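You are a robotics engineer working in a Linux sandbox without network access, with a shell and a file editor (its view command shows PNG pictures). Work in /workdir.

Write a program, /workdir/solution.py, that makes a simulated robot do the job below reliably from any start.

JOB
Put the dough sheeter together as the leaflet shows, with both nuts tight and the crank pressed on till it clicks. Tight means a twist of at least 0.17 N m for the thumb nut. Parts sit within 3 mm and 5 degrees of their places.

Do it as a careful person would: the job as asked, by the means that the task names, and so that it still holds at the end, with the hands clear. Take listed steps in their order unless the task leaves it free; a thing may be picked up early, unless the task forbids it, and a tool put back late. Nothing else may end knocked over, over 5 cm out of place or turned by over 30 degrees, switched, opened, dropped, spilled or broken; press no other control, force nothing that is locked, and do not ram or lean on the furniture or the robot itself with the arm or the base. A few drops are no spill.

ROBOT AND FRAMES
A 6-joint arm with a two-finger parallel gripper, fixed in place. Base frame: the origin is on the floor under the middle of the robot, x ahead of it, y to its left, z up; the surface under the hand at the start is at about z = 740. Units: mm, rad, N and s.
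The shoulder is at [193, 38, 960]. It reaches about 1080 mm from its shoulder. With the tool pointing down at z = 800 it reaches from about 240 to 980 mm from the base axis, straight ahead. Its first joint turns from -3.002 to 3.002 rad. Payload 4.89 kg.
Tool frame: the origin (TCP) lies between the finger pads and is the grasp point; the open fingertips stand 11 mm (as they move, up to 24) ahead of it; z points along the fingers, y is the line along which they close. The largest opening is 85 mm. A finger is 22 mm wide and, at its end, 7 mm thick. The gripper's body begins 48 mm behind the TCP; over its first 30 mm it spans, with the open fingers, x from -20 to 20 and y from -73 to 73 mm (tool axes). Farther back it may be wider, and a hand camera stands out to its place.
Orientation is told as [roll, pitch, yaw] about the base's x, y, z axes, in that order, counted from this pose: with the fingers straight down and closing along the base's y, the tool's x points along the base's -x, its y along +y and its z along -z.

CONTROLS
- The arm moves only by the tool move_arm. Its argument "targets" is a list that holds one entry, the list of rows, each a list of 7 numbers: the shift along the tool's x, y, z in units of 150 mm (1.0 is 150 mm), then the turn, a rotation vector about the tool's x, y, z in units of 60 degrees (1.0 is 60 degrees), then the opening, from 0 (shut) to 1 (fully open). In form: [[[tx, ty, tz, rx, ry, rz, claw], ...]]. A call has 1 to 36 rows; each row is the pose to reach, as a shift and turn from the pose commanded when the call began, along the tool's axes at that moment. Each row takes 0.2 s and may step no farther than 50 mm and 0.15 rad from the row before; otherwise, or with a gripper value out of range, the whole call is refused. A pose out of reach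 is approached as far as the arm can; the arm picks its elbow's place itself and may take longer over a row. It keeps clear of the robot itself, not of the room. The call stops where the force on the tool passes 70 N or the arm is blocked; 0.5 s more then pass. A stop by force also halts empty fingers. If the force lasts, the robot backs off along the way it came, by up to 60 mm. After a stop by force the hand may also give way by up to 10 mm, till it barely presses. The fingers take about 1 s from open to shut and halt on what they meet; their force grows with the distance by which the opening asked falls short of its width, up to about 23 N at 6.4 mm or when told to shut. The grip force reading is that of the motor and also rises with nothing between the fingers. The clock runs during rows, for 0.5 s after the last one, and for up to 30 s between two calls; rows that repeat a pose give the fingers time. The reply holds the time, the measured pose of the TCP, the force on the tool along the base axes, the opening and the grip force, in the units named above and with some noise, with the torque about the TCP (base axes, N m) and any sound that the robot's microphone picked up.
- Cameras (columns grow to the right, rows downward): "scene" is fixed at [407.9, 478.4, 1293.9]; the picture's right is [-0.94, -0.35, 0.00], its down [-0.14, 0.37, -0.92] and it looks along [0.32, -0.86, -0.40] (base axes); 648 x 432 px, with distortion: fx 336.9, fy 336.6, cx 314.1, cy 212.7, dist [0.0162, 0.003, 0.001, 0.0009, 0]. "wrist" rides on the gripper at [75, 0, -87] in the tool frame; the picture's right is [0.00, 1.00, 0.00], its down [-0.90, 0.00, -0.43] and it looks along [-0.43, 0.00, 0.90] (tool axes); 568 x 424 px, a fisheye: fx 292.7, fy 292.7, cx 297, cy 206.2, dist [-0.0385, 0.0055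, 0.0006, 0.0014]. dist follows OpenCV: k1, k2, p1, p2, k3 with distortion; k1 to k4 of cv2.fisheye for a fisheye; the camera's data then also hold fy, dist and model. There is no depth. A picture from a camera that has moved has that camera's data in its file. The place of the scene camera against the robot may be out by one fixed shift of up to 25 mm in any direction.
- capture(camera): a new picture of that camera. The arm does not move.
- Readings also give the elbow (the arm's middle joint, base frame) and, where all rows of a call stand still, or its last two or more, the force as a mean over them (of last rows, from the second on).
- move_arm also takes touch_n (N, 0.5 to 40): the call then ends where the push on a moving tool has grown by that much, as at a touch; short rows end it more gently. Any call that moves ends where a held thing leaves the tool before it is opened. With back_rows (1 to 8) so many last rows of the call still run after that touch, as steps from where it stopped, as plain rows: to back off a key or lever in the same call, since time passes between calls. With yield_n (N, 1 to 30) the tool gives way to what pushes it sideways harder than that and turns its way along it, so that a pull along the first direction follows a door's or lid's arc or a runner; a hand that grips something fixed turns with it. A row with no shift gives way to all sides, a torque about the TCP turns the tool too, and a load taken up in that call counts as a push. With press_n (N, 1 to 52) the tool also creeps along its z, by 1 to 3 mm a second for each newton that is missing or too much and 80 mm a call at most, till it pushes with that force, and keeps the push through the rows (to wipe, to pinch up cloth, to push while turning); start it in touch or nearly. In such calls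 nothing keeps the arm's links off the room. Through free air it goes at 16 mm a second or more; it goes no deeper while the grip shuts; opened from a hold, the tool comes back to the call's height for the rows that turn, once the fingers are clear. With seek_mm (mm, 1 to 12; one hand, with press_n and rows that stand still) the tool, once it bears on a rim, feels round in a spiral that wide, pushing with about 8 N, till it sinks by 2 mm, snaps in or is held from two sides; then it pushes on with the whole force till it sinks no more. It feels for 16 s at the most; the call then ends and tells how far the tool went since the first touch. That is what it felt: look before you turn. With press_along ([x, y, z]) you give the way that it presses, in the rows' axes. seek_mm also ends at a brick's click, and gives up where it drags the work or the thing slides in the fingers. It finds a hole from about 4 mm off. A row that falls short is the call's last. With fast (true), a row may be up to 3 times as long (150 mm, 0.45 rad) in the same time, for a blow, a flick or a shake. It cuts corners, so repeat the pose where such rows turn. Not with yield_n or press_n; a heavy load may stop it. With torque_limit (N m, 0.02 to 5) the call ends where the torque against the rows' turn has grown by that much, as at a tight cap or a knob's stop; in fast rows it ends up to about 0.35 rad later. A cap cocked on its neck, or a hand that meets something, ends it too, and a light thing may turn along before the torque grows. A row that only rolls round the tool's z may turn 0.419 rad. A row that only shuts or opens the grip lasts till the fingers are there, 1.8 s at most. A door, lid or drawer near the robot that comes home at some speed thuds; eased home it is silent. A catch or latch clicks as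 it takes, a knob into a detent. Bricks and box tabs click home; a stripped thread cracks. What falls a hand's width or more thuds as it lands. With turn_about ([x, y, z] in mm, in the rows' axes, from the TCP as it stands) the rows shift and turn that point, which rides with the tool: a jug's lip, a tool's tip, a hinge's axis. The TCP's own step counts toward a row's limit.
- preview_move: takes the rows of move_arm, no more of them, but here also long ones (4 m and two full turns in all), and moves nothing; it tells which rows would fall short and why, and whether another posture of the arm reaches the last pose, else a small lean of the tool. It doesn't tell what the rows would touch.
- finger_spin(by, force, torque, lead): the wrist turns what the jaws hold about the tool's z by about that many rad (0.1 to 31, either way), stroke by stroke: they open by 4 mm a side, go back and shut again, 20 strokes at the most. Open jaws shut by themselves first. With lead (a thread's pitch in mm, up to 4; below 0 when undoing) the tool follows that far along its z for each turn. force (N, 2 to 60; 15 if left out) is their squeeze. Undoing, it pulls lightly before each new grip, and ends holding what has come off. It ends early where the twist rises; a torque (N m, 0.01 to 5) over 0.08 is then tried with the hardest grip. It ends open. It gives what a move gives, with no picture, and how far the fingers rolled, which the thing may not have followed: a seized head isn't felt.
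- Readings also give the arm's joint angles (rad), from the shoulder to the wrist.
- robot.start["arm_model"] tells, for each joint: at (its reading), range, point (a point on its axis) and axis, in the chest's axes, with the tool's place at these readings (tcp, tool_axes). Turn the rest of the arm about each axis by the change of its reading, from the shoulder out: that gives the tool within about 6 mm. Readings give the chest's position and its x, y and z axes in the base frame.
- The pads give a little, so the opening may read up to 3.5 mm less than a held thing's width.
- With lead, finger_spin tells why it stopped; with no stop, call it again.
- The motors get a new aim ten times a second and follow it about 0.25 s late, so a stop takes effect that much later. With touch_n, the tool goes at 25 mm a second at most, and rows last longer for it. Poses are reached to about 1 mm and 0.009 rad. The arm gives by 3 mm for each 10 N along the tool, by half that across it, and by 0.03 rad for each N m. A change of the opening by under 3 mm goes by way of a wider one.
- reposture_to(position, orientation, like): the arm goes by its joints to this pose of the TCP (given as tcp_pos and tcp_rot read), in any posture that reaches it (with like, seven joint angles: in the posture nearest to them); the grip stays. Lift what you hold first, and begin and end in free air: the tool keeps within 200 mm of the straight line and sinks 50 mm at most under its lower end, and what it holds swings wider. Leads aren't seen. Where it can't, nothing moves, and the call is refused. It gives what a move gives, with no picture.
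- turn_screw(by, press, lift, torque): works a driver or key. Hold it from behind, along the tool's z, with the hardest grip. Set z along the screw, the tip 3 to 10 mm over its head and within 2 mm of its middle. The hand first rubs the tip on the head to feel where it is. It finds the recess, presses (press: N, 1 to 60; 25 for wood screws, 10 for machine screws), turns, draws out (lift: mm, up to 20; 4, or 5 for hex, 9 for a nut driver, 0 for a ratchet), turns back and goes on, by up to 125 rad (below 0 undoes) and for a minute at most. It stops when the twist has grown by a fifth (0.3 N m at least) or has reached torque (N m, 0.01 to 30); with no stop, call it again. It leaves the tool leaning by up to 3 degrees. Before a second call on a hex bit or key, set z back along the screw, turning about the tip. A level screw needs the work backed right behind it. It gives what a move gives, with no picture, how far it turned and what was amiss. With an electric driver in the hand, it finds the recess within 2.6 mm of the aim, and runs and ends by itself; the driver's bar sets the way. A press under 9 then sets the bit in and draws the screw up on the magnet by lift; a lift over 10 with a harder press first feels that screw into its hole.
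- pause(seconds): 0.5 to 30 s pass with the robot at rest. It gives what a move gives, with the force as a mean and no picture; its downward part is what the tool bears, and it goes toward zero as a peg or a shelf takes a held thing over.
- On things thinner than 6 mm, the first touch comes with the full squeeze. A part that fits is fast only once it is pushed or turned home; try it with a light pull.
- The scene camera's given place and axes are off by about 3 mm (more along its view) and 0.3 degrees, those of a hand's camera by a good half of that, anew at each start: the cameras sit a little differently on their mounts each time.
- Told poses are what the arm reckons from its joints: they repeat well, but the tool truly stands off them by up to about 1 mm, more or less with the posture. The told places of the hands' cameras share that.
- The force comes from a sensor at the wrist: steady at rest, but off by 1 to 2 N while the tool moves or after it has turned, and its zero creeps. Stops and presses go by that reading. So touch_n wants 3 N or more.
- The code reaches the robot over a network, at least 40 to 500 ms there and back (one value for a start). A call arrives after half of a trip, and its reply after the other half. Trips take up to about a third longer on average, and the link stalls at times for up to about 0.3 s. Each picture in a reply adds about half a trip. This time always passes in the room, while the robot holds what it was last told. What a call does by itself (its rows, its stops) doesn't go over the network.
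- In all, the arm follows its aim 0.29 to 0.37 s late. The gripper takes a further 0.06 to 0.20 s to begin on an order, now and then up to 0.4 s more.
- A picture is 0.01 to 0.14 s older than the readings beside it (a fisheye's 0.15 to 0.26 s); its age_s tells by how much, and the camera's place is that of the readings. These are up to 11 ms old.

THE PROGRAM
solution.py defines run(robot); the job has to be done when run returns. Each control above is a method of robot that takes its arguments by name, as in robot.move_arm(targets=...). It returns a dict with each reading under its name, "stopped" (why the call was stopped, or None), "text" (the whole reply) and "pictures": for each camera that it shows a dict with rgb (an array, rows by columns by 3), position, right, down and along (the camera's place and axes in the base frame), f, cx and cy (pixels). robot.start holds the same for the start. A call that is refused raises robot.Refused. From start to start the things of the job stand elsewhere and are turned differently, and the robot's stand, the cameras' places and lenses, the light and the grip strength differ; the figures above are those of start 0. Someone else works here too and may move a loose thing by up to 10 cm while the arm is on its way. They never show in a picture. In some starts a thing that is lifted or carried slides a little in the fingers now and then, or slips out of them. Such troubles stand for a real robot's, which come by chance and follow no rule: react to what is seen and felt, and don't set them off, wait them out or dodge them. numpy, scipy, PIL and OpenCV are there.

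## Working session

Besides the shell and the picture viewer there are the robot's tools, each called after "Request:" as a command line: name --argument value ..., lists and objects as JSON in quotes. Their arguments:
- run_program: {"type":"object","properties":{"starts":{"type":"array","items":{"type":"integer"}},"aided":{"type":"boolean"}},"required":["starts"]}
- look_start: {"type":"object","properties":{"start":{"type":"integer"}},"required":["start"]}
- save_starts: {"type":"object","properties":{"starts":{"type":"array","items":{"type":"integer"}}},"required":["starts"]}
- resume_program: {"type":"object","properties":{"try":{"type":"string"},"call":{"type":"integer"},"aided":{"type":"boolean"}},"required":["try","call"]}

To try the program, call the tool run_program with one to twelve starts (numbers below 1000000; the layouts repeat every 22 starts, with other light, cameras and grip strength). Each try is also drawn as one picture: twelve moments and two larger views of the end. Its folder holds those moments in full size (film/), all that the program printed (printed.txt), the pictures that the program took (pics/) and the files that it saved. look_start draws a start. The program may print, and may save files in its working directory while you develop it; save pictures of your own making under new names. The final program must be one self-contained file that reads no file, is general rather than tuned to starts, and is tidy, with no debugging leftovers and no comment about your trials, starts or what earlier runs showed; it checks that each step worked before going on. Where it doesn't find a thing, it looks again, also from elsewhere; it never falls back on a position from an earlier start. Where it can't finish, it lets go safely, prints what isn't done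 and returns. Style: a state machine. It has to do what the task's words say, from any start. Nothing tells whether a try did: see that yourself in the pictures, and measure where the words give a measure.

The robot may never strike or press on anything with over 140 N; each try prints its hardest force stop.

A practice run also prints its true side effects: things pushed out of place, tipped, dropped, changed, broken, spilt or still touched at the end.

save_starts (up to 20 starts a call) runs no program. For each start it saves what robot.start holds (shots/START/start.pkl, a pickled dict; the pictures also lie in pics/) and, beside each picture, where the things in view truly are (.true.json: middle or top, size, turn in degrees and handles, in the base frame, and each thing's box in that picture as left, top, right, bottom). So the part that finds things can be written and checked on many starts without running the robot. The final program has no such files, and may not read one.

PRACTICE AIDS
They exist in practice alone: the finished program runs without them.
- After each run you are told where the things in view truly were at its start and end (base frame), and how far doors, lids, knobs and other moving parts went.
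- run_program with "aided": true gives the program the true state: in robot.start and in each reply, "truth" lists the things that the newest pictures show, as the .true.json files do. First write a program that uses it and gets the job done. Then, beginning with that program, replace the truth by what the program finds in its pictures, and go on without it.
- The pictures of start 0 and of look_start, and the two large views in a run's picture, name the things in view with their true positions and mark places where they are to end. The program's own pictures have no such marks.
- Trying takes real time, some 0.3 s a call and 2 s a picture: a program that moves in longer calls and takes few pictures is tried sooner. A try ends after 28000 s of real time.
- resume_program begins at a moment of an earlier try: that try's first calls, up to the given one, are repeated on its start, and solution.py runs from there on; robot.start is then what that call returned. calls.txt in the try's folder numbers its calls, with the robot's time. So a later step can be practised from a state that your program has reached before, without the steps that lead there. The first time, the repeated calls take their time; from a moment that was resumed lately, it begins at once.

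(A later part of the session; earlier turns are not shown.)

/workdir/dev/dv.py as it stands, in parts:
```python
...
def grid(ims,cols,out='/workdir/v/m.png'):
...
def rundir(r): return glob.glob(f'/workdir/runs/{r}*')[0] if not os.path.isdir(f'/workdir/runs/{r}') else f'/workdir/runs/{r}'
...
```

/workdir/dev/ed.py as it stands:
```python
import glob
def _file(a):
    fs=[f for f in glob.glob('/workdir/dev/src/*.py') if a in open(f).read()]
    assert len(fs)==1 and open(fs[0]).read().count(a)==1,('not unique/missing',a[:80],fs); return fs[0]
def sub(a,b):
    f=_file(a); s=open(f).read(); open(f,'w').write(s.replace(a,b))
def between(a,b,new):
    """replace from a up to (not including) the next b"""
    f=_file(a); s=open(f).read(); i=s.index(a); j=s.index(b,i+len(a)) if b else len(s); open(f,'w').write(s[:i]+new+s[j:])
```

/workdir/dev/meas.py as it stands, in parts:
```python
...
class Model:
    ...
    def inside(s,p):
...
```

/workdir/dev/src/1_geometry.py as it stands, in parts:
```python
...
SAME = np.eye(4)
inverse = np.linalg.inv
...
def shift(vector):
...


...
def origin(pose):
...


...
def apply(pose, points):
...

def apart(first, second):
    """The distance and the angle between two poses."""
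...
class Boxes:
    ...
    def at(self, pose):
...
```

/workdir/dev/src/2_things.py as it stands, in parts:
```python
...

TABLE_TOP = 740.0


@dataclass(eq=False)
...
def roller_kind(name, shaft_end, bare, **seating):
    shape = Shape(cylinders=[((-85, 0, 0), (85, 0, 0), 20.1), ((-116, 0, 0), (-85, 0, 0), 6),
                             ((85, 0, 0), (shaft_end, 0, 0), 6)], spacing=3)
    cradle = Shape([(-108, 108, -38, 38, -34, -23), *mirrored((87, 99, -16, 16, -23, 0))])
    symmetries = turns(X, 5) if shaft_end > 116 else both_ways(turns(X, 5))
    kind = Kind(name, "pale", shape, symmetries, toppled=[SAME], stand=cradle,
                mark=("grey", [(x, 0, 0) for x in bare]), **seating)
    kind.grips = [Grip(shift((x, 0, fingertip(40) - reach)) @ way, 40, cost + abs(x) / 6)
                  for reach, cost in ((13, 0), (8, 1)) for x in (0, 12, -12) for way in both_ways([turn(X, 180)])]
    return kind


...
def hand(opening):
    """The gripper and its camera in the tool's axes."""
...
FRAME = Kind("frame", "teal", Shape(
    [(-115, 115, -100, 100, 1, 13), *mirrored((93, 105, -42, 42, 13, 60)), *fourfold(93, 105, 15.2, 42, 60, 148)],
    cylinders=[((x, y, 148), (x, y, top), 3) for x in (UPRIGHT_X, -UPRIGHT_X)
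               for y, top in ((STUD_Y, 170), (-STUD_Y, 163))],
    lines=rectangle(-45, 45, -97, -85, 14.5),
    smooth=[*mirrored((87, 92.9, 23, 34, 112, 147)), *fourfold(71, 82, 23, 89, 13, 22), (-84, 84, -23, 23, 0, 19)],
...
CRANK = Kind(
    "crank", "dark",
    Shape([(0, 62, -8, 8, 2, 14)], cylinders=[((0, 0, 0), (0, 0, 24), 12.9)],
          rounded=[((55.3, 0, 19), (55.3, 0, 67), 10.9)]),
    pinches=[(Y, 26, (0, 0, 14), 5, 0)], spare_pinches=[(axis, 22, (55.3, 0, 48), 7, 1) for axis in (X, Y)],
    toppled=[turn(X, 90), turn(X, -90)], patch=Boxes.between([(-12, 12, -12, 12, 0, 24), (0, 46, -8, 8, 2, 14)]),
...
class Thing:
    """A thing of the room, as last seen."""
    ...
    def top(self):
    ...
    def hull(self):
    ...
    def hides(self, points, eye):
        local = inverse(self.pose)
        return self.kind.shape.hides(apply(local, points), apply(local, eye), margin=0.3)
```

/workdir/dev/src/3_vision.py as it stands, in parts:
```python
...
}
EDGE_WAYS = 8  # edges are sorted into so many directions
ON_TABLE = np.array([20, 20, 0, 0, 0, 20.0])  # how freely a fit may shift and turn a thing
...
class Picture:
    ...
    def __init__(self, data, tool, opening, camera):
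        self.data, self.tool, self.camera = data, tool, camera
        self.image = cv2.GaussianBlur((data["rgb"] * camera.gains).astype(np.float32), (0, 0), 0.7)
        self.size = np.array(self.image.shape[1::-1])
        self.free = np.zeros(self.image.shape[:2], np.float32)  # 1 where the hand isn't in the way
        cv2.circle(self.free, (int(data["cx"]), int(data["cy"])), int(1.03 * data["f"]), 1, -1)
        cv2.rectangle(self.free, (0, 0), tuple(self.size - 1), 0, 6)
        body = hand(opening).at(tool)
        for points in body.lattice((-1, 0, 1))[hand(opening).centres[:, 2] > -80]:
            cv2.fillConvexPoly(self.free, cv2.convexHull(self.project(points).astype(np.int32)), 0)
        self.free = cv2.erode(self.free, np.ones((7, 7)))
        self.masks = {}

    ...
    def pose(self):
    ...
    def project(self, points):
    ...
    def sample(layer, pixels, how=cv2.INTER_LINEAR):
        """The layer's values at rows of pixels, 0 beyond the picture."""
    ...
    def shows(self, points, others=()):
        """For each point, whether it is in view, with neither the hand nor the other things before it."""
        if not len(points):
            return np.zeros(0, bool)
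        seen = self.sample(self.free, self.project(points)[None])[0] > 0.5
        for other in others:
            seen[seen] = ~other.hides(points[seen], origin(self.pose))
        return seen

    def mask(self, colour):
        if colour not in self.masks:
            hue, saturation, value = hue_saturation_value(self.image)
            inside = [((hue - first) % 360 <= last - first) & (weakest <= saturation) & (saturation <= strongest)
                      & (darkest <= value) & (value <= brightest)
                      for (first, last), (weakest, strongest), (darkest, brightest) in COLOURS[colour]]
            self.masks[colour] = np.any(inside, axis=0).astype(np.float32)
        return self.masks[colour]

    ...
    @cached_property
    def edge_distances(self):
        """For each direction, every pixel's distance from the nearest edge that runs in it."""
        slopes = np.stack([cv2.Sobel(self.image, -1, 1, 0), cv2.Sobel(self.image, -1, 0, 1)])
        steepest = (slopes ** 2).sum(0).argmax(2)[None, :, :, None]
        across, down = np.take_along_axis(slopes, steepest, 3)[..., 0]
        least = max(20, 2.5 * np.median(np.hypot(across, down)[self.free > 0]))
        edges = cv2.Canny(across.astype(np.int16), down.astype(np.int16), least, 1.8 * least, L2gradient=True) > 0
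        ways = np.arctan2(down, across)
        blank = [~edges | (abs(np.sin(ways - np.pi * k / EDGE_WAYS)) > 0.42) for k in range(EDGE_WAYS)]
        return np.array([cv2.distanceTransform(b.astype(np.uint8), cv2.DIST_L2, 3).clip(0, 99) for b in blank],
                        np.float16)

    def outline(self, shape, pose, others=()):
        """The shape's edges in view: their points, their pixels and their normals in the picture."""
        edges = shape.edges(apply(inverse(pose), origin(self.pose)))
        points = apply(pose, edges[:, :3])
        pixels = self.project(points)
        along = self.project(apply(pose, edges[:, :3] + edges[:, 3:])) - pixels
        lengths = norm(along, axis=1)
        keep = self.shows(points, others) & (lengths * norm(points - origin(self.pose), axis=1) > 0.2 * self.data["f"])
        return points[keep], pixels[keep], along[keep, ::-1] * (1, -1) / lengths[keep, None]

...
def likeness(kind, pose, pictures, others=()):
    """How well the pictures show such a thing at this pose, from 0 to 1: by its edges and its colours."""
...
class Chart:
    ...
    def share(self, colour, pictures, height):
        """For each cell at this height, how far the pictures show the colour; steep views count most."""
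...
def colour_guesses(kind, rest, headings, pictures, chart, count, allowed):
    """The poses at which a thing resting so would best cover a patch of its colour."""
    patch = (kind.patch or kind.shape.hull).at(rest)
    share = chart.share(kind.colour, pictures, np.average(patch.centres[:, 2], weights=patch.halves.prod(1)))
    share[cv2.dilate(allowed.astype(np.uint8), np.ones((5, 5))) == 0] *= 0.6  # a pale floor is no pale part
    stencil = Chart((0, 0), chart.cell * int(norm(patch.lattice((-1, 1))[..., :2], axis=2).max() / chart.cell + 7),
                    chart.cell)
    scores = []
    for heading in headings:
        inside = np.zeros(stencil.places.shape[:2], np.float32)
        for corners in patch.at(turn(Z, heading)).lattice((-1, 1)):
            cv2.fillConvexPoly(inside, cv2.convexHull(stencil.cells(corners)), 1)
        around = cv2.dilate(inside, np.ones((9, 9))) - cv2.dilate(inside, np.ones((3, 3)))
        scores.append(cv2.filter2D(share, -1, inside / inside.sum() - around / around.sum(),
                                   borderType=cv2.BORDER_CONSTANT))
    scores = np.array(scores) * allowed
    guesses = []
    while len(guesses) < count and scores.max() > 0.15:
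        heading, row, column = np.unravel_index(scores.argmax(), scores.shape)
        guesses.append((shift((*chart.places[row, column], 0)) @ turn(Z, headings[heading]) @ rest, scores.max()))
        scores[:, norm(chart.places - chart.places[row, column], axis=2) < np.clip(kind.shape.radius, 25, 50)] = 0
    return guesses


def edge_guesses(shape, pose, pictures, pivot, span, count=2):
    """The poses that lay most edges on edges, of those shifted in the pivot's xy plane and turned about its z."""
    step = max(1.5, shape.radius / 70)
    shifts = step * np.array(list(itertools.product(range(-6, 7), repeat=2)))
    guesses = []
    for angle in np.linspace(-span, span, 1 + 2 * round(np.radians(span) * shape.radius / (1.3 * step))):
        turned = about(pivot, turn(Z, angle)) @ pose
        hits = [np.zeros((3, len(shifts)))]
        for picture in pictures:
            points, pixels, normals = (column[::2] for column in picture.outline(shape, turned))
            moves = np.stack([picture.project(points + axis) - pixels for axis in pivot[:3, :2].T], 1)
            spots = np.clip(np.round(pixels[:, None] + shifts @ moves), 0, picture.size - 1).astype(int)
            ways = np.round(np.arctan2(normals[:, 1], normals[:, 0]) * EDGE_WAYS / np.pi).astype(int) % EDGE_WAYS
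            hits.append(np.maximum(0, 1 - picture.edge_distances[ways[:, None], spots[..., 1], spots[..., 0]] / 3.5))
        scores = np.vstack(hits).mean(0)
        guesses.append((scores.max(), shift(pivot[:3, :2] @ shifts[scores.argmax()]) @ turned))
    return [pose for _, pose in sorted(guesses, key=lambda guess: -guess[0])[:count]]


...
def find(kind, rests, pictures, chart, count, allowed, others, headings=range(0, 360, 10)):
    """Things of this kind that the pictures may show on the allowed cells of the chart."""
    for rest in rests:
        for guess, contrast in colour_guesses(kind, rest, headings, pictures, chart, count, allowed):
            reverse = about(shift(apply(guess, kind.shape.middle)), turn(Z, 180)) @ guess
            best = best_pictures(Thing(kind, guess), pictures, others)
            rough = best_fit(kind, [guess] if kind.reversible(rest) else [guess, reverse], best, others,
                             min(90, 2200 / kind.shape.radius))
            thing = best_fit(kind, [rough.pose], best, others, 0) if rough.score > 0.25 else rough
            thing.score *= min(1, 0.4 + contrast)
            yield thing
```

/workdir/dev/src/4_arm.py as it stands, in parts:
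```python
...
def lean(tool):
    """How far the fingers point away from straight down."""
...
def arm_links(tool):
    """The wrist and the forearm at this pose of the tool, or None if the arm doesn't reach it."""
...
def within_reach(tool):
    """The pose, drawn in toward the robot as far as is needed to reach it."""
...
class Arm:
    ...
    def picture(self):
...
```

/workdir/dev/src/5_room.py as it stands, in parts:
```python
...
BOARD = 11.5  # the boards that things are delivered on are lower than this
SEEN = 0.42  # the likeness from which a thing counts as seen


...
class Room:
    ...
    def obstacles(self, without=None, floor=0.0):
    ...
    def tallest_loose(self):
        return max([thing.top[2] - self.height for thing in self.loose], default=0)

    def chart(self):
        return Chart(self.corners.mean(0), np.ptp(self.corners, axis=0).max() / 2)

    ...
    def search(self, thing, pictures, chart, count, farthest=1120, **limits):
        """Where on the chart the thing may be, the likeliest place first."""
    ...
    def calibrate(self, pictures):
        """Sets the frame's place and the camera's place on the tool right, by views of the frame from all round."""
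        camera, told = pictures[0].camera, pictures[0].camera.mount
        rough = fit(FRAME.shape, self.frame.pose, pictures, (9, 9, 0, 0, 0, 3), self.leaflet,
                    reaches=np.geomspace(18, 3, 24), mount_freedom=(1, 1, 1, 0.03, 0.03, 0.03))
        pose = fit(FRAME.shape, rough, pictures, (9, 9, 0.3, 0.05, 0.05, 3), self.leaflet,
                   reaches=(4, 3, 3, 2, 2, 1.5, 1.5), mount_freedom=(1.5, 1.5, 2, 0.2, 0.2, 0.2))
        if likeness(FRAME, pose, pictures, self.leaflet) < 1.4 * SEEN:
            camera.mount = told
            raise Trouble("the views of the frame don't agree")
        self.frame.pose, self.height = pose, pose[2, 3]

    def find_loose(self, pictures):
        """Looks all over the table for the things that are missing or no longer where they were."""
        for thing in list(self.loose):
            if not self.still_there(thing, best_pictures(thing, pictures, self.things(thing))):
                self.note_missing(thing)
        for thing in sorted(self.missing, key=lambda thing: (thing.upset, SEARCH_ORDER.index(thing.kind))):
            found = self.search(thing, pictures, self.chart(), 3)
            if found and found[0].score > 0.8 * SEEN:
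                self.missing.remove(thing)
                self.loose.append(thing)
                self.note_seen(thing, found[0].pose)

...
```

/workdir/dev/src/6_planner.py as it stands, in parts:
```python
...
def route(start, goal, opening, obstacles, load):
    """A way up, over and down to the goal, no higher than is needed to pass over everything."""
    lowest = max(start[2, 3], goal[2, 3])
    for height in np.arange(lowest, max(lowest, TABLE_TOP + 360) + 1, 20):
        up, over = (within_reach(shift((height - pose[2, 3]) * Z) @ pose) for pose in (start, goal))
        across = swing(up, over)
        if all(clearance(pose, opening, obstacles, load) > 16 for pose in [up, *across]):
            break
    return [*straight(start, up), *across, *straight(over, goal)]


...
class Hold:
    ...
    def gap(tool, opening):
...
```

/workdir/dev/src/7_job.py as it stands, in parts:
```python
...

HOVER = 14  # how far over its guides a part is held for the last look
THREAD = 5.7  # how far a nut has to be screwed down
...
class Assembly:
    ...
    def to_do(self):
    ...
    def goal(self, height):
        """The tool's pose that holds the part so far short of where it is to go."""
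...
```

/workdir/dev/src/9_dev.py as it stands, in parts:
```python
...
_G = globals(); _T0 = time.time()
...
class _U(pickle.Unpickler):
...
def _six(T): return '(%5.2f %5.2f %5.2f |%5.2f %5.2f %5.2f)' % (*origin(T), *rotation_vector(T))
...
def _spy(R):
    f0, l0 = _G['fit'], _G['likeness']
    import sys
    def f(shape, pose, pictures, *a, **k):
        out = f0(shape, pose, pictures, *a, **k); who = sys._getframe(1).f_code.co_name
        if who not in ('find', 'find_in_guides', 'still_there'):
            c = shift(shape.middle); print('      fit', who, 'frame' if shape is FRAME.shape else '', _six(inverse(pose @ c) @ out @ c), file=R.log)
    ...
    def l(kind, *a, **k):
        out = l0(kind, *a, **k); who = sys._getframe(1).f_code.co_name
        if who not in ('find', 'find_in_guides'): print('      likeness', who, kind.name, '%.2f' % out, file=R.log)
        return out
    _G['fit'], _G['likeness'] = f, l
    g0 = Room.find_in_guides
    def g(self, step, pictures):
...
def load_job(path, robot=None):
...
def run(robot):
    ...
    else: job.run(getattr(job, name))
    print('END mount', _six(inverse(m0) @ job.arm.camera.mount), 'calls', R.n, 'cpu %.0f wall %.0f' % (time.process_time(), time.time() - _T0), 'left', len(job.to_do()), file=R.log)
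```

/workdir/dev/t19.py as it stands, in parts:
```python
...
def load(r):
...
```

Request:
run_program --starts '[44,45,46,47,48,49,50,51,52,53,54,55]'

```text
start 44: the simulator could not run this start; take another

start 45: the program ran to its end; ended at 1362 s after 333 calls; force stops 0; side effects: none; picture: runs/019_start45/film.png
truly, at the start (base frame, mm): feed table middle [788.0, -372.0, 789.0], turned 121.0 degrees; take-off table middle [645.0, -275.0, 772.0], turned -135.0 degrees; flour pan middle [338.0, -623.0, 751.0], turned -130.0 degrees; bed block middle [861.0, -163.0, 751.0], turned -46.0 degrees; bed block middle [164.0, -669.0, 751.0], turned -59.0 degrees; gap block middle [869.0, -300.0, 761.0], turned -7.0 degrees; gap block middle [437.0, -828.0, 761.0], turned -75.0 degrees; top block middle [200.0, -489.0, 750.0], turned -157.0 degrees; top block middle [465.0, -735.0, 750.0], turned -170.0 degrees; plain roller middle [662.0, -136.0, 774.0], turned -43.0 degrees; drive roller middle [597.0, -95.0, 774.0], turned -33.0 degrees; finger guard middle [389.0, -707.0, 776.0], turned -135.0 degrees; cap bar middle [315.0, -524.0, 746.0], turned -161.0 degrees; cap bar middle [303.0, -799.0, 746.0], turned 45.0 degrees; thumb nut middle [241.0, -537.0, 748.0], turned 165.0 degrees; thumb nut middle [167.0, -598.0, 748.0], turned -66.0 degrees
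truly, at the end (base frame, mm): feed table middle [535.0, -485.0, 803.0], turned 45.0 degrees; take-off table middle [456.0, -406.0, 786.0], turned 45.0 degrees; flour pan middle [495.0, -446.0, 765.0], turned -135.0 degrees; bed block middle [425.0, -516.0, 811.0], turned -135.0 degrees; gap block middle [425.0, -516.0, 843.0], turned -135.0 degrees; top block middle [565.0, -375.0, 875.0], turned -134.0 degrees; top block middle [425.0, -516.0, 875.0], turned 44.0 degrees; plain roller middle [495.0, -446.0, 865.0], turned -45.0 degrees; drive roller middle [484.0, -457.0, 822.0], turned -45.0 degrees; finger guard middle [515.0, -466.0, 882.0], turned -135.0 degrees; cap bar middle [565.0, -375.0, 894.0], turned -135.0 degrees; cap bar middle [425.0, -516.0, 894.0], turned 45.0 degrees; thumb nut middle [544.0, -355.0, 908.0], turned -169.0 degrees; thumb nut middle [404.0, -495.0, 908.0], turned -64.0 degrees; crank middle [380.0, -561.0, 795.0], turned 130.0 degrees; guard rest middle [384.0, -714.0, 751.0], turned -135.0 degrees
right top block: stopped in row 13: the held thing left the tool; the commanded pose is now the measured one
crank: stopped in row 8: the held thing left the tool; the commanded pose is now the measured one
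The dough sheeter is put together.

start 46: the simulator could not run this start; take another

start 47: the program did not end by itself; ended at 75 s after 32 calls; force stops 0; side effects: none; picture: runs/019_start47/film.png
truly, at the start (base frame, mm): feed table middle [707.0, -425.0, 789.0], turned -48.0 degrees; take-off table middle [614.0, -516.0, 772.0], turned 51.0 degrees; flour pan middle [199.0, -746.0, 751.0], turned -136.0 degrees; bed block middle [546.0, -433.0, 751.0], turned -37.0 degrees; bed block middle [446.0, -638.0, 751.0], turned 107.0 degrees; gap block middle [740.0, -331.0, 761.0], turned -149.0 degrees; gap block middle [356.0, -806.0, 761.0], turned -123.0 degrees; top block middle [62.0, -849.0, 750.0], turned -94.0 degrees; top block middle [37.0, -739.0, 750.0], turned -73.0 degrees; plain roller middle [560.0, -267.0, 774.0], turned -62.0 degrees; drive roller middle [511.0, -207.0, 774.0], turned -52.0 degrees; finger guard middle [234.0, -799.0, 776.0], turned -137.0 degrees; cap bar middle [133.0, -520.0, 746.0], turned -125.0 degrees; cap bar middle [91.0, -653.0, 746.0], turned -110.0 degrees; thumb nut middle [236.0, -375.0, 748.0], turned 79.0 degrees; thumb nut middle [169.0, -607.0, 748.0], turned 170.0 degrees
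truly, at the end (base frame, mm): feed table middle [707.0, -425.0, 789.0], turned -48.0 degrees; take-off table middle [614.0, -516.0, 772.0], turned 51.0 degrees; flour pan middle [199.0, -746.0, 751.0], turned -136.0 degrees; bed block middle [546.0, -433.0, 751.0], turned -37.0 degrees; bed block middle [446.0, -638.0, 751.0], turned 107.0 degrees; gap block middle [740.0, -331.0, 761.0], turned -149.0 degrees; gap block middle [356.0, -806.0, 761.0], turned -123.0 degrees; top block middle [62.0, -849.0, 750.0], turned -94.0 degrees; top block middle [37.0, -739.0, 750.0], turned -73.0 degrees; plain roller middle [560.0, -267.0, 774.0], turned -62.0 degrees; drive roller middle [511.0, -207.0, 774.0], turned -52.0 degrees; finger guard middle [234.0, -799.0, 776.0], turned -137.0 degrees; cap bar middle [133.0, -520.0, 746.0], turned -125.0 degrees; cap bar middle [91.0, -653.0, 746.0], turned -110.0 degrees; thumb nut middle [236.0, -375.0, 748.0], turned 79.0 degrees; thumb nut middle [169.0, -607.0, 748.0], turned 170.0 degrees

start 48: the simulator could not run this start; take another

start 49: the simulator could not run this start; take another

start 50: the simulator could not run this start; take another

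start 51: the simulator could not run this start; take another

start 52: the simulator could not run this start; take another

start 53: the simulator could not run this start; take another

start 54: the program ran to its end; ended at 1227 s after 339 calls; force stops 0; side effects: none; picture: runs/019_start54/film.png
truly, at the start (base frame, mm): feed table middle [745.0, -533.0, 789.0], turned -26.0 degrees; take-off table middle [651.0, -432.0, 772.0], turned 52.0 degrees; flour pan middle [349.0, -803.0, 751.0], turned -135.0 degrees; bed block middle [799.0, -318.0, 751.0], turned -36.0 degrees; bed block middle [535.0, -777.0, 751.0], turned 108.0 degrees; gap block middle [895.0, -438.0, 761.0], turned -129.0 degrees; gap block middle [158.0, -633.0, 761.0], turned -41.0 degrees; top block middle [234.0, -880.0, 750.0], turned 73.0 degrees; top block middle [448.0, -883.0, 750.0], turned 24.0 degrees; plain roller middle [619.0, -325.0, 774.0], turned -38.0 degrees; drive roller middle [550.0, -290.0, 774.0], turned -28.0 degrees; finger guard middle [391.0, -845.0, 776.0], turned -133.0 degrees; cap bar middle [288.0, -615.0, 746.0], turned -106.0 degrees; cap bar middle [208.0, -689.0, 746.0], turned -101.0 degrees; thumb nut middle [640.0, -726.0, 748.0], turned 33.0 degrees; thumb nut middle [397.0, -433.0, 748.0], turned -91.0 degrees
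truly, at the end (base frame, mm): feed table middle [535.0, -626.0, 803.0], turned -135.0 degrees; take-off table middle [455.0, -547.0, 786.0], turned -135.0 degrees; flour pan middle [496.0, -587.0, 765.0], turned -135.0 degrees; bed block middle [425.0, -657.0, 811.0], turned 45.0 degrees; gap block middle [424.0, -657.0, 843.0], turned -135.0 degrees; gap block middle [565.0, -516.0, 843.0], turned 45.0 degrees; top block middle [565.0, -517.0, 875.0], turned 45.0 degrees; top block middle [425.0, -657.0, 875.0], turned 45.0 degrees; plain roller middle [495.0, -587.0, 865.0], turned -45.0 degrees; drive roller middle [484.0, -598.0, 822.0], turned 135.0 degrees; finger guard middle [515.0, -607.0, 882.0], turned -135.0 degrees; cap bar middle [565.0, -517.0, 894.0], turned -135.0 degrees; cap bar middle [424.0, -656.0, 894.0], turned -135.0 degrees; thumb nut middle [404.0, -636.0, 908.0], turned 25.0 degrees; thumb nut middle [544.0, -496.0, 908.0], turned -106.0 degrees; crank middle [380.0, -703.0, 795.0], turned -43.0 degrees
The dough sheeter is put together.

start 55: the program ran to its end; ended at 1077 s after 300 calls; force stops 0; side effects: none; picture: runs/019_start55/film.png
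truly, at the start (base frame, mm): feed table middle [784.0, -511.0, 789.0], turned 36.0 degrees; take-off table middle [702.0, -401.0, 772.0], turned 68.0 degrees; flour pan middle [246.0, -812.0, 751.0], turned -119.0 degrees; bed block middle [796.0, -271.0, 751.0], turned -85.0 degrees; bed block middle [241.0, -714.0, 751.0], turned -34.0 degrees; gap block middle [677.0, -579.0, 761.0], turned -105.0 degrees; gap block middle [114.0, -905.0, 761.0], turned 12.0 degrees; top block middle [452.0, -823.0, 750.0], turned 73.0 degrees; top block middle [156.0, -631.0, 750.0], turned 27.0 degrees; plain roller middle [555.0, -319.0, 774.0], turned -40.0 degrees; drive roller middle [487.0, -282.0, 774.0], turned -30.0 degrees; finger guard middle [318.0, -849.0, 776.0], turned -135.0 degrees; cap bar middle [219.0, -657.0, 746.0], turned -48.0 degrees; cap bar middle [336.0, -450.0, 746.0], turned -19.0 degrees; thumb nut middle [114.0, -659.0, 748.0], turned -19.0 degrees; thumb nut middle [182.0, -568.0, 748.0], turned -2.0 degrees
truly, at the end (base frame, mm): feed table middle [464.0, -626.0, 803.0], turned -135.0 degrees; take-off table middle [385.0, -547.0, 786.0], turned 45.0 degrees; flour pan middle [425.0, -587.0, 765.0], turned -135.0 degrees; bed block middle [354.0, -657.0, 811.0], turned -135.0 degrees; gap block middle [495.0, -517.0, 843.0], turned -135.0 degrees; gap block middle [354.0, -658.0, 843.0], turned 45.0 degrees; top block middle [354.0, -657.0, 875.0], turned 45.0 degrees; top block middle [495.0, -517.0, 875.0], turned 45.0 degrees; plain roller middle [425.0, -587.0, 865.0], turned -45.0 degrees; drive roller middle [413.0, -598.0, 822.0], turned -45.0 degrees; finger guard middle [444.0, -607.0, 882.0], turned -135.0 degrees; cap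 bar middle [354.0, -657.0, 894.0], turned 45.0 degrees; cap bar middle [493.0, -517.0, 894.0], turned 45.0 degrees; thumb nut middle [334.0, -636.0, 908.0], turned -17.0 degrees; thumb nut middle [474.0, -496.0, 908.0], turned -3.0 degrees; crank middle [309.0, -703.0, 795.0], turned -44.0 degrees
The dough sheeter is put together.
```

```bash
cd /workdir/runs; ls -d 019*; for d in 019*; do echo $d $(ls $d | wc -l); tail -3 $d/printed.txt 2>/dev/null| cut -c1-200; done; tail -3 019_start47/log.txt | cut -c1-200; tail -2 019_start47/calls.txt | cut -c1-200; ls -la --time-style=full-iso 019_start47 | tail -8; df -h /workdir /tmp; free -m; cat /sys/fs/cgroup/memory.max /sys/fs/cgroup/memory.peak /sys/fs/cgroup/memory.events 2>/dev/null; du -sh /workdir/runs; tail -qn1 019_start{45,54,55}/log.txt; grep -h -m1 CHOOSE 019_start{45,54,55}/log.txt
```

```text
019_start44
019_start45
019_start46
019_start47
019_start48
019_start49
019_start50
019_start51
019_start52
019_start53
019_start54
019_start55
019_start44 23
019_start45 306
right top block: stopped in row 13: the held thing left the tool; the commanded pose is now the measured one
crank: stopped in row 8: the held thing left the tool; the commanded pose is now the measured one
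The dough sheeter is put together.
019_start46 21
019_start47 24
019_start48 21
019_start49 21
019_start50 21
019_start51 21
019_start52 23
019_start53 21
019_start54 316
The dough sheeter is put together.
019_start55 277
The dough sheeter is put together.
      likeness <genexpr> top block 0.06
      likeness <genexpr> top block 0.01
      likeness <genexpr> top block 0.01
31 74.1 s move_arm
32 74.3 s capture
-rw-r--r--  1 agent agent  723478 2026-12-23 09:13:04.167499139 +0000 pic_026_survey.pkl
-rw-r--r--  1 agent agent  723478 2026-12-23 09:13:10.292483754 +0000 pic_028_survey.pkl
-rw-r--r--  1 agent agent  723478 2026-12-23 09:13:16.845039301 +0000 pic_030_survey.pkl
-rw-r--r--  1 agent agent  723478 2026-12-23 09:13:22.836725566 +0000 pic_032_survey.pkl
drwxr-xr-x  2 agent agent    4096 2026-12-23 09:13:22.805156434 +0000 pics
-rw-r--r--  1 agent agent       0 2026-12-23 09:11:29.255806227 +0000 printed.txt
-rw-r--r--  1 agent agent   84834 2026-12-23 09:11:28.933305986 +0000 solution.py
-rw-r--r--  1 agent agent    1897 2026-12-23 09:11:29.745933188 +0000 state_000_survey.pkl
Filesystem      Size  Used Avail Use% Mounted on
/dev/vda        252G  4.8G   77G   6% /
/dev/vda        252G  4.8G   77G   6% /
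               total        used        free      shared  buff/cache   available
Mem:            3987         384        3384          13         458        3602
Swap:              0           0           0
3.2G	/workdir/runs
END mount ( 1.89 -0.38 -1.12 |-0.11  0.26  0.12) calls 333 cpu 193 wall 2405 left 0
END mount (-0.62 -0.32  1.37 | 0.05  0.08  0.07) calls 339 cpu 171 wall 2411 left 0
END mount ( 0.46  0.40 -4.16 |-0.17 -0.04  0.00) calls 300 cpu 150 wall 2238 left 0
CHOOSE [flour pan] call 41 cpu 104
CHOOSE [flour pan] call 32 cpu 105
CHOOSE [flour pan] call 32 cpu 97
```

```bash
cd /workdir/runs; for d in 019*; do echo $d $(stat -c %y $d/log.txt | cut -c12-19) lastpic $(stat -c %y $(ls $d/pic_*survey.pkl | tail -1) | cut -c12-19) choose $(stat -c %y $(ls $d/state_*choose.pkl 2>/dev/null| head -1) 2>/dev/null| cut -c12-19) $(grep -c . $d/log.txt) $(tail -1 $d/log.txt | cut -c1-60); done; for d in 018*; do echo $d lastpic $(stat -c %y $(ls $d/pic_*survey.pkl | tail -1) | cut -c12-19) choose $(stat -c %y $(ls $d/state_*choose.pkl 2>/dev/null| head -1) 2>/dev/null| cut -c12-19) $(grep -h -m1 CHOOSE $d/log.txt); done; dmesg 2>/dev/null | tail -5; ps aux --sort=-rss | head -5 | cut -c1-200
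```

```text
019_start44 09:24:55 lastpic 09:14:15 choose 539 fit best_fit ( 1.38 1.37 0.00 | 0.00 0.00 1.52)
019_start45 09:52:43 lastpic 09:15:25 choose 09:25:50 3131 END mount ( 1.89 -0.38 -1.12 |-0.11 0.26 0.12) calls 333 c
019_start46 09:22:37 lastpic 09:13:50 choose 567 likeness <genexpr> gap block 0.71
019_start47 09:16:27 lastpic 09:13:22 choose 628 likeness <genexpr> top block 0.01
019_start48 09:22:43 lastpic 09:13:48 choose 542 fit best_fit ( 1.98 0.76 0.00 | 0.00 0.00 -7.46)
019_start49 09:22:37 lastpic 09:13:50 choose 548 likeness <genexpr> gap block 0.50
019_start50 09:22:35 lastpic 09:14:46 choose 432 likeness <genexpr> flour pan 0.46
019_start51 09:25:00 lastpic 09:13:18 choose 753 fit best_fit (-0.03 -0.35 0.00 | 0.00 0.00 0.42)
019_start52 09:24:56 lastpic 09:15:15 choose 395 likeness <genexpr> flour pan 0.53
019_start53 09:25:07 lastpic 09:14:27 choose 578 likeness <genexpr> gap block 0.00
019_start54 09:51:41 lastpic 09:13:16 choose 09:25:18 2692 END mount (-0.62 -0.32 1.37 | 0.05 0.08 0.07) calls 339 c
019_start55 09:48:46 lastpic 09:13:13 choose 09:25:00 2416 END mount ( 0.46 0.40 -4.16 |-0.17 -0.04 0.00) calls 300 c
018_start33 lastpic 07:53:40 choose 07:55:25 CHOOSE [flour pan] call 32 cpu 39
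018_start34 lastpic 07:52:49 choose 07:55:11 CHOOSE [flour pan] call 32 cpu 39
018_start35 lastpic 07:53:51 choose 07:55:27 CHOOSE [flour pan] call 32 cpu 39
018_start36 lastpic 07:52:30 choose 07:54:41 CHOOSE [flour pan] call 36 cpu 41
018_start37 lastpic 07:52:23 choose 07:54:17 CHOOSE [flour pan] call 21 cpu 33
018_start38 lastpic 07:52:51 choose 07:55:17 CHOOSE [flour pan] call 41 cpu 42
018_start39 lastpic 07:53:00 choose 07:55:06 CHOOSE [flour pan] call 21 cpu 34
018_start40 lastpic 07:52:20 choose 07:54:32 CHOOSE [flour pan] call 28 cpu 39
018_start41 lastpic 07:52:20 choose 07:54:24 CHOOSE [flour pan] call 29 cpu 37
018_start42 lastpic 07:52:45 choose 07:54:53 CHOOSE [flour pan] call 28 cpu 37
018_start43 lastpic 07:52:48 choose 07:55:07 CHOOSE [flour pan] call 28 cpu 39
USER       PID %CPU %MEM    VSZ   RSS TTY      STAT START   TIME COMMAND
root         1  0.3  0.3  66012 13672 ?        S<Ll Dec22   2:51 /process_api --firecracker-init --addr 0.0.0.0:2024 --max-ws-buffer-size 32768 --block-local-connections --log-vsock-port 5002 --contro
agent    17559  0.0  0.1   7112  4224 ?        R    09:54   0:00 ps aux --sort=-rss
agent      443  0.0  0.0   6028  3408 ?        Ss   Dec22   0:00 bash /dev/fd/3
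```

```bash
cd /workdir/dev; export OMP_NUM_THREADS=1 OPENBLAS_NUM_THREADS=1; echo "import resource; print('peak MB',resource.getrusage(0).ru_maxrss//1024)" >> t23.py; python t23.py 018_start38; cat > e1.py <<'E'
from ed import *
sub('''self.free = np.zeros(self.image.shape[:2], np.float32)  #''','''self.free = np.zeros(self.image.shape[:2], np.uint8)  #''')
sub('''seen = self.sample(self.free, self.project(points)[None])[0] > 0.5''','''seen = self.sample(self.free, self.project(points)[None])[0] > 0''')
sub('''np.any(inside, axis=0).astype(np.float32)''','''np.any(inside, axis=0).astype(np.uint8)''')
between('''    def edge_distances(self):''','''        slopes = np.stack''','''    def edge_nearness(self):
        """For each direction, how near every pixel is to an edge that runs in it: from 255 on one to 0 far off."""
''')
between('''        return np.array([cv2.distanceTransform(b.astype''','''    def outline(''','''        distances = np.array([cv2.distanceTransform(each.astype(np.uint8), cv2.DIST_L2, 3) for each in blank])
        return (255 * (1 - distances.clip(0, 3.5) / 3.5)).astype(np.uint8)

''')
sub('''hits.append(np.maximum(0, 1 - picture.edge_distances[ways[:, None], spots[..., 1], spots[..., 0]] / 3.5))''','''hits.append(picture.edge_nearness[ways[:, None], spots[..., 1], spots[..., 0]])''')
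sub('''    scores = []
    for heading in headings:
''','''    scores = np.empty((len(headings), *share.shape), np.float32)
    for layer, heading in zip(scores, headings):
''')
between('''        scores.append(cv2.filter2D(''','''    guesses = []
    while''','''        kernel = inside / inside.sum() - around / around.sum()
        layer[:] = allowed * cv2.filter2D(share, -1, kernel, borderType=cv2.BORDER_CONSTANT)
''')
sub('''            yield thing
''','''            yield thing
            if thing.score > SURE:
                break
''')
sub('''SEEN = 0.42  # the likeness from which a thing counts as seen
''','')
sub('''EDGE_WAYS = 8 ''','''SEEN, SURE = 0.42, 0.62  # the likeness from which a thing counts as seen, and from which no better match is sought
EDGE_WAYS = 8 ''')
sub('''        if likeness(FRAME, pose, pictures, self.leaflet) < 1.4 * SEEN:''','''        if likeness(FRAME, pose, pictures, self.leaflet) < SURE:''')
sub('''if who not in ('find', 'find_in_guides', 'still_there'):''','''if who not in ('best_fit', 'find_in_guides', 'still_there', 'find_again'):''')
sub('''if who not in ('find', 'find_in_guides'): print''','''if who not in ('<genexpr>', 'find_in_guides'): print''')
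sub('''    _G['fit'], _G['likeness'] = f, l
''','''    b0 = _G['best_fit']
    def b(kind, guesses, *a):
        out = b0(kind, guesses, *a); c = shift(kind.shape.middle)
        if sys._getframe(1).f_code.co_name == 'reach': print('      fit reach', _six(inverse(guesses[0] @ c) @ out.pose @ c), '\\n      likeness reach', kind.name, '%.2f' % out.score, file=R.log)
        return out
    _G['fit'], _G['likeness'], _G['best_fit'] = f, l, b
''')
sub("""'left', len(job.to_do()), file""","""'left', len(job.to_do()), 'MB', __import__('resource').getrusage(0).ru_maxrss // 1024, file""")
E
python e1.py;  python t23.py 018_start38; (python t23.py $(cut -d' ' -f1-10 /tmp/all) > /tmp/a.txt &  python t23.py $(cut -d' ' -f11-21 /tmp/all) > /tmp/b.txt; wait); cat /tmp/a.txt /tmp/b.txt | sed 's/leaf.*missing//'
```

```text
38 14 75s leaf (-60.72 214.37   missing [] plain roller 0.52 d1 r665; flour pan 0.51 d3 r928
peak MB 552
38 14 45s leaf (-60.72 214.37   missing [] plain roller 0.51 d1 r665; flour pan 0.51 d3 r928
peak MB 289
Still running in the background as job /tmp/bash_jobs.1000/a4c08e195c9a (pid 17574).
```

```bash
sleep 45; cat /tmp/a.txt /tmp/b.txt | sed 's/leaf//; s/missing//' | cut -c1-170; uptime; top -bn1 | head -12
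```

```text
0 10 42s  (-28.61 178.39    [] 
24 8 46s  (44.07 198.04  1  [] crank 0.43 d-1? r845
25 10 45s  (11.60 251.55  1  [] 
26 10 44s  ( 0.69 264.18  2  [] drive roller 0.54 d1 r514
27 8 44s  (-32.21 250.40    ['crank'] 
28 10 40s  (-19.27 256.16    [] 
29 10 44s  (41.89 250.19  2  [] flour pan 0.53 d1 r776
30 10 46s  (-26.17 246.41    [] plain roller 0.55 d0 r590
31 4 41s  (-24.30 248.31    [] 
32 4 47s  ( 0.79 264.43  2  [] gap block 0.53 d2 r638; gap block 0.49 d1 r942; top block 0.54 d3 r962
peak MB 314
33 10 46s  (65.83 249.52  1  [] plain roller 0.51 d1 r590
34 10 44s  (92.39 236.07  2  [] flour pan 0.49 d2 r716
35 10 48s  (25.90 244.51  3  [] 
36 12 44s  (27.00 266.76  2  [] flour pan 0.55 d2 r695
37 4 41s  (-18.82 225.87    [] flour pan 0.51 d0 r829; gap block 0.51 d1 r925
38 14 47s  (-60.72 214.37    [] plain roller 0.51 d1 r665; flour pan 0.51 d3 r928
39 4 36s  ( 2.64 241.88  3  [] 
40 8 43s  (66.52 250.83  2  [] flour pan 0.52 d0 r762
41 8 46s  (-11.30 243.19    [] drive roller 0.52 d1 r631; plain roller 0.53 d0 r704; flour pan 0.54 d1 r770
42 8 47s  (110.01 216.38    [] plain roller 0.54 d1 r677; flour pan 0.41 d1 r872
43 8 48s  (-99.22 255.62    [] flour pan 0.52 d3 r819; bed block 0.57 d4 r1024; crank 0.52 d-1? r624
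peak MB 322
 10:05:43 up 12:57,  0 users,  load average: 1.73, 2.36, 2.54
top - 10:05:44 up 12:57,  0 users,  load average: 1.73, 2.36, 2.54
Tasks: 72 total, 1 running, 70 sleep, 0 d-sleep, 0 stopped, 1 zombie
%Cpu(s):  0.0 us,  2.3 sy,  0.0 ni, 93.2 id,  2.3 wa,  0.0 hi,  0.0 si,  2.3 st 
MiB Mem :   3987.2 total,   3266.6 free,    391.1 used,    570.4 buff/cache     
MiB Swap:      0.0 total,      0.0 free,      0.0 used.   3596.1 avail Mem 

  PID USER      PR  NI    VIRT    RES    SHR S  %CPU  %MEM     TIME+ COMMAND
    1 root      10 -10   66012  13692  10112 S   0.0   0.3   2:52.44 process_a+
    2 root      20   0       0      0      0 S   0.0   0.0   0:00.01 kthreadd
    3 root      20   0       0      0      0 S   0.0   0.0   0:00.00 pool_work+
    4 root       0 -20       0      0      0 I   0.0   0.0   0:00.00 kworker/R+
    5 root       0 -20       0      0      0 I   0.0   0.0   0:00.00 kworker/R+
```

```bash
cd /workdir/dev; export OMP_NUM_THREADS=1 OPENBLAS_NUM_THREADS=1; cat > t27.py <<'E'
from dv import *
import dv
from t19 import load
cg=dv.colour_guesses
def spy(kind,rest,headings,pictures,chart,count,allowed):
    g=cg(kind,rest,headings,pictures,chart,8,allowed); print([(apply(inverse(room.frame.pose),origin(p))[:2].round().tolist(),round(float(c),2)) for p,c in g])
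    sh=chart.share(kind.colour,pictures,750); ims.append(cv2.cvtColor((sh*200+40*allowed).astype(np.uint8),cv2.COLOR_GRAY2BGR)); return g
dv.colour_guesses=spy; ims=[]
for r in sys.argv[1:]:
    room,cam=_U(open('/tmp/room_%s.pkl'%r,'rb')).load(); _,c,_,P=load(r); c.mount=cam.mount; room.loose=[t for t in room.loose if t.kind is not CRANK]
    print([round(float(t.score),2) for t in room.search(Thing(CRANK,SAME),P,room.chart(),3)])
grid(ims,3)
E
python t27.py 016_start27 016_start24 018_start43; python -m cProfile -s cumtime t23.py 018_start33 | grep "core\|built-in\|{" | head -24 | cut -c1-120
```

```text
[([-621.0, 35.0], 0.7), ([-622.0, 171.0], 0.68), ([-622.0, 120.0], 0.65), ([405.0, 49.0], 0.65), ([613.0, -141.0], 0.6), ([-621.0, -160.0], 0.56), ([613.0, 75.0], 0.53), ([613.0, 126.0], 0.48)]
[0.72, 0.25, 0.24, 0.23]
[([473.0, -139.0], 0.77), ([-619.0, 22.0], 0.58), ([-616.0, 199.0], 0.51), ([-616.0, 143.0], 0.5), ([612.0, -1.0], 0.5), ([-616.0, 75.0], 0.5), ([612.0, 79.0], 0.49), ([609.0, -169.0], 0.48)]
[0.43, 0.26, 0.24, 0.22, 0.22, 0.22, 0.21, 0.21]
[([229.0, -173.0], 0.64), ([-616.0, 370.0], 0.5), ([611.0, -164.0], 0.5), ([611.0, -3.0], 0.5), ([-365.0, 472.0], 0.48), ([-613.0, 45.0], 0.48), ([-615.0, 225.0], 0.47), ([-615.0, 119.0], 0.45)]
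[0.52, 0.29, 0.26, 0.25, 0.24, 0.22, 0.17, 0.16]
    387/1    0.008    0.000   53.167   53.167 {built-in method builtins.exec}
       19    0.029    0.002   47.211    2.485 core:981(search)
       50    0.002    0.000   47.047    0.941 core:715(find)
        1    0.000    0.000   42.251   42.251 core:1020(find_loose)
       59    0.004    0.000   30.062    0.510 core:705(best_fit)
     6882    0.412    0.000   21.745    0.003 core:555(outline)
      299    0.212    0.001   21.437    0.072 core:589(fit)
    54338    5.285    0.000   17.910    0.000 core:170(hides)
       19    0.315    0.017   16.034    0.844 core:663(colour_guesses)
     8555    0.420    0.000   15.714    0.002 core:520(shows)
    47456    0.164    0.000   14.442    0.000 core:444(hides)
   520096    9.378    0.000    9.378    0.000 {method 'reduce' of 'numpy.ufunc' objects}
       20    0.848    0.042    8.787    0.439 core:651(share)
    35990    3.405    0.000    8.499    0.000 core:508(project)
     6882    0.340    0.000    7.192    0.001 core:186(edges)
      657    6.930    0.011    6.930    0.011 {filter2D}
       65    1.150    0.018    6.212    0.096 core:686(edge_guesses)
        1    0.000    0.000    5.713    5.713 core:996(find_frame)
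      250    0.029    0.000    5.712    0.023 core:616(likeness)
25328/23186    0.011    0.000    5.024    0.000 {built-in method builtins.max}
      291    0.002    0.000    5.013    0.017 core:712(<genexpr>)
     4162    0.966    0.000    4.573    0.001 core:569(nearest_edges)
    22562    0.039    0.000    3.148    0.000 core:515(sample)
     4179    0.089    0.000    2.981    0.001 {built-in method builtins.sum}
```

View /workdir/v/m.png

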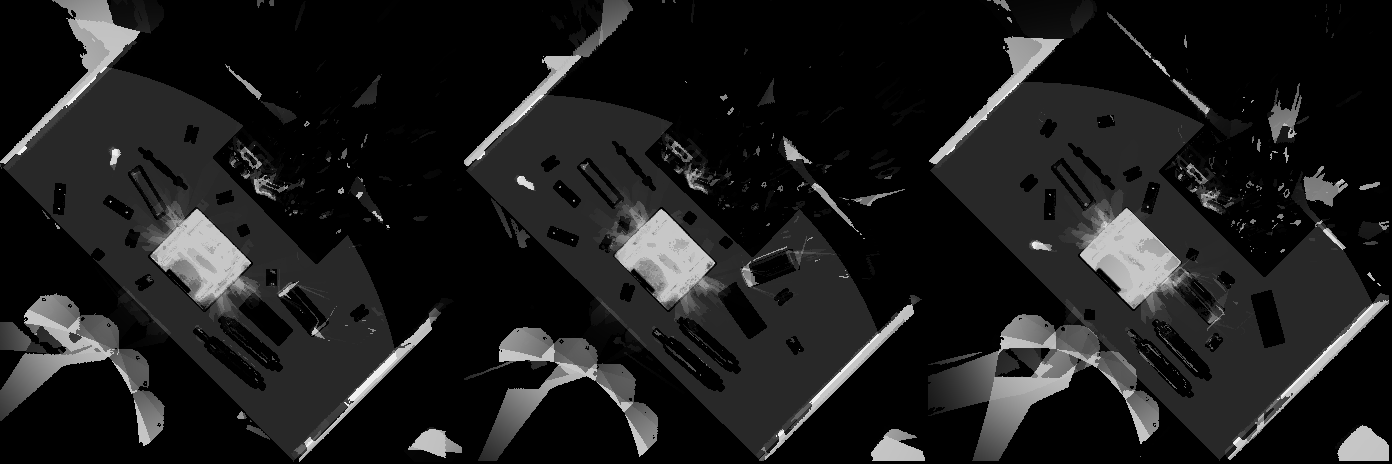

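```bash
cd /workdir/dev; export OMP_NUM_THREADS=1 OPENBLAS_NUM_THREADS=1; cat > e1.py <<'E'
from ed import *
sub('''    share[cv2.dilate(allowed.astype(np.uint8), np.ones((5, 5))) == 0] *= 0.6  #''','''    share[~allowed] *= 0.6  #''')
sub('''        local = inverse(self.pose)
        return self.kind.shape.hides''','''        rays, sight, local = points - eye, self.middle - eye, inverse(self.pose)
        if np.all(sight @ sight - (rays @ sight) ** 2 / (rays ** 2).sum(1) > self.kind.shape.radius ** 2):
            return np.zeros(len(points), bool)
        return self.kind.shape.hides''')
sub('''found = self.search(thing, pictures, self.chart(), 3)''','''found = self.search(thing, pictures, self.chart(), 5)''')
E
python e1.py; (python t23.py $(cut -d' ' -f1-10 /tmp/all) > /tmp/a.txt &  python t23.py $(cut -d' ' -f11-21 /tmp/all) > /tmp/b.txt; wait); cat /tmp/a.txt /tmp/b.txt | sed 's/leaf//; s/missing//' | cut -c1-170
```

```text
0 10 39s  (-28.61 178.39    [] 
24 8 37s  (44.07 198.04  1  [] crank 0.43 d-1? r845
25 10 33s  (11.60 251.55  1  [] 
26 10 36s  ( 0.69 264.18  2  [] drive roller 0.53 d1 r513
27 8 35s  (-32.21 250.40    [] 
28 10 31s  (-19.27 256.16    [] 
29 10 34s  (41.89 250.19  2  [] flour pan 0.53 d1 r776
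30 10 36s  (-26.17 246.41    [] plain roller 0.55 d0 r590
31 4 31s  (-24.30 248.31    [] 
32 4 38s  ( 0.79 264.43  2  [] gap block 0.53 d2 r638; gap block 0.49 d1 r942; top block 0.54 d3 r962
peak MB 311
33 10 42s  (65.83 249.52  1  [] plain roller 0.51 d1 r590
34 10 37s  (92.39 236.07  2  [] flour pan 0.49 d2 r716
35 10 36s  (25.90 244.51  3  [] 
36 12 33s  (27.00 266.76  2  [] flour pan 0.55 d2 r695
37 4 37s  (-18.82 225.87    [] flour pan 0.51 d0 r829; gap block 0.51 d1 r925
38 14 37s  (-60.72 214.37    [] plain roller 0.51 d1 r665; flour pan 0.51 d3 r928
39 4 30s  ( 2.64 241.88  3  [] 
40 8 35s  (66.52 250.83  2  [] flour pan 0.52 d0 r762
41 8 37s  (-11.30 243.19    [] drive roller 0.53 d4 r628; plain roller 0.53 d0 r704; flour pan 0.54 d1 r770
42 8 36s  (110.01 216.38    [] plain roller 0.54 d1 r677; flour pan 0.41 d1 r872
43 8 38s  (-99.22 255.62    [] flour pan 0.52 d3 r819; bed block 0.57 d4 r1024; crank 0.52 d-1? r624
peak MB 331
```

```bash
cd /workdir/dev; export OMP_NUM_THREADS=1 OPENBLAS_NUM_THREADS=1; cat > t28.py <<'E'
from dv import *
R={}
for r in sys.argv[1:]:
    for f in sorted(glob.glob(rundir(r)+'/state_*_carry.pkl')):
        j=load_job(f)
        if not j.plan.final: continue
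        load=j.part.kind.shape.hull.at(j.in_hand); ob=j.room.obstacles(floor=j.room.tallest_loose())
        w=route(j.arm.aim,j.goal(HOVER+j.part.kind.travel),j.plan.grip.width,ob,load)
        R.setdefault(j.part.kind.name,[]).append('%d/%d'%(max(apply(p@j.in_hand,j.part.kind.shape.corners)[:,2].min() for p in w)-740,len(w)))
for k,v in R.items(): print(k,' '.join(v[:9]))
E
L="018_start35 018_start36 018_start37 018_start38 018_start40 018_start42 019_start54 019_start55"; python t28.py $L; cat > e1.py <<'E'
from ed import *
sub('''    lowest = max(start[2, 3], goal[2, 3])
''','''    lowest = min(start[2, 3], goal[2, 3])
''')
sub('''within_reach(shift((height - pose[2, 3]) * Z) @ pose) for pose in (start, goal))''','''within_reach(shift(max(0, height - pose[2, 3]) * Z) @ pose) for pose in (start, goal))''')
sub('''TABLE_TOP + 360) + 1, 20):''','''TABLE_TOP + 360) + 1, 12):''')
sub('HOVER = 14 ','HOVER = 18 ')
between('''        return max([thing.top[2] - self.height for thing in self.loose], default=0)''','''    def chart(self)''','''        """The height of the tallest thing that someone may have put in the way."""
        return max([CRADLE_HEIGHT] + [thing.top[2] - self.height for thing in self.loose])

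''')
sub('''TABLE_TOP = 740.0
''','''TABLE_TOP = 740.0
CRADLE_HEIGHT = 34
''')
sub('(-108, 108, -38, 38, -34, -23)','(-108, 108, -38, 38, -CRADLE_HEIGHT, -23)')
E
python e1.py; time python t28.py $L
```

```text
flour pan 192/39 192/39 193/41 192/42 192/27 192/21 192/26 192/23
take-off table 197/40 198/27 198/40 197/41 198/41 197/22 197/34 197/25
feed table 197/29 198/30 198/34 197/34 177/38 197/39 197/30 197/39
bed block 201/19 201/27 201/26 202/20 202/27 202/22 202/24 201/20 201/27
drive roller 204/21 205/21 205/21 204/21 205/21 204/22 204/20 205/21
gap block 201/24 201/22 202/20 202/20 202/24 202/22 202/21 201/22 201/30
plain roller 187/37 187/19 188/35 187/37 187/36 187/36 187/37 187/37
finger guard 182/18 183/37 183/17 182/17 182/17 182/15 182/17 182/17
top block 201/16 201/22 202/27 202/21 202/24 202/21 201/24 201/28 201/26
cap bar 203/20 203/20 204/23 204/22 204/21 204/27 203/17 203/19 203/18
thumb nut 203/15 203/15 203/19 204/16 204/18 204/17 204/15 203/23 203/17
crank 113/40 99/25 174/41 108/22 114/23 108/26 107/22 167/26 167/24
flour pan 187/39 187/39 188/41 187/42 187/27 187/21 187/26 187/23
take-off table 187/39 188/26 188/39 187/40 188/40 187/21 187/33 188/24
feed table 187/27 187/29 188/33 187/33 163/37 187/37 187/29 187/38
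bed block 187/17 187/25 187/24 187/18 187/25 188/20 188/22 187/18 187/25
drive roller 201/20 202/20 202/20 201/20 201/20 201/21 201/19 201/20
gap block 187/22 187/20 187/18 188/18 188/22 187/20 188/19 187/20 187/28
plain roller 189/37 189/19 190/35 189/37 189/36 189/36 189/37 189/37
finger guard 185/18 185/37 186/17 185/17 185/17 185/14 185/16 186/17
top block 187/14 187/20 187/25 188/19 188/22 188/19 187/22 188/26 187/24
cap bar 187/19 187/18 188/22 188/21 188/20 188/26 187/16 188/18 188/17
thumb nut 187/14 187/13 199/19 188/14 188/16 188/15 188/14 187/22 187/15
crank 115/40 103/25 115/37 104/22 115/23 104/26 103/22 103/22 103/20
real	0m14.185s
user	0m14.030s
sys	0m0.055s
```

```bash
cd /workdir/dev; export OMP_NUM_THREADS=1 OPENBLAS_NUM_THREADS=1; cat > t29.py <<'E'
from dv import *
for r in sys.argv[1:]:
    j=load_job(sorted(glob.glob(rundir(r)+'/state_*_carry.pkl'))[-1])
    load=j.part.kind.shape.hull.at(j.in_hand); ob=j.room.obstacles(floor=j.room.tallest_loose()); g=j.goal(HOVER+j.part.kind.travel)
    print(r,j.part.kind.name,load.at(g).gap(ob),hand(26).at(g).gap(ob),arm_links(g).gap(ob),'lean',lean(j.arm.aim).round(),lean(g).round(),'turn',apart(j.arm.aim,g)[1].round())
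    w=route(j.arm.aim,g,26,ob,load); print(' '.join('%d'%(apply(p@j.in_hand,j.part.kind.shape.corners)[:,2].min()-740) for p in w))
E
python t29.py 018_start36 018_start38 019_start54
```

```text
018_start36 crank -18.218663886821446 19.82687697406474 25.0 lean 60.0 30.0 turn 177.0
43 67 91 115 115 113 109 105 101 97 93 90 86 83 80 77 74 72 69 67 65 63 62 61 60 59 58 58 58 57 57 56 56 56 56 36 15
018_start38 crank -18.247406980001585 20.47475753847172 25.0 lean 60.0 30.0 turn 99.0
43 67 91 115 114 109 102 94 87 81 75 71 66 63 60 59 58 57 56 56 56 36 15
019_start54 crank -18.382801397114918 20.670531907206488 25.0 lean 45.0 45.0 turn 98.0
47 75 103 102 97 90 83 77 71 66 61 58 55 53 51 51 51 51 51 51 33 15
```

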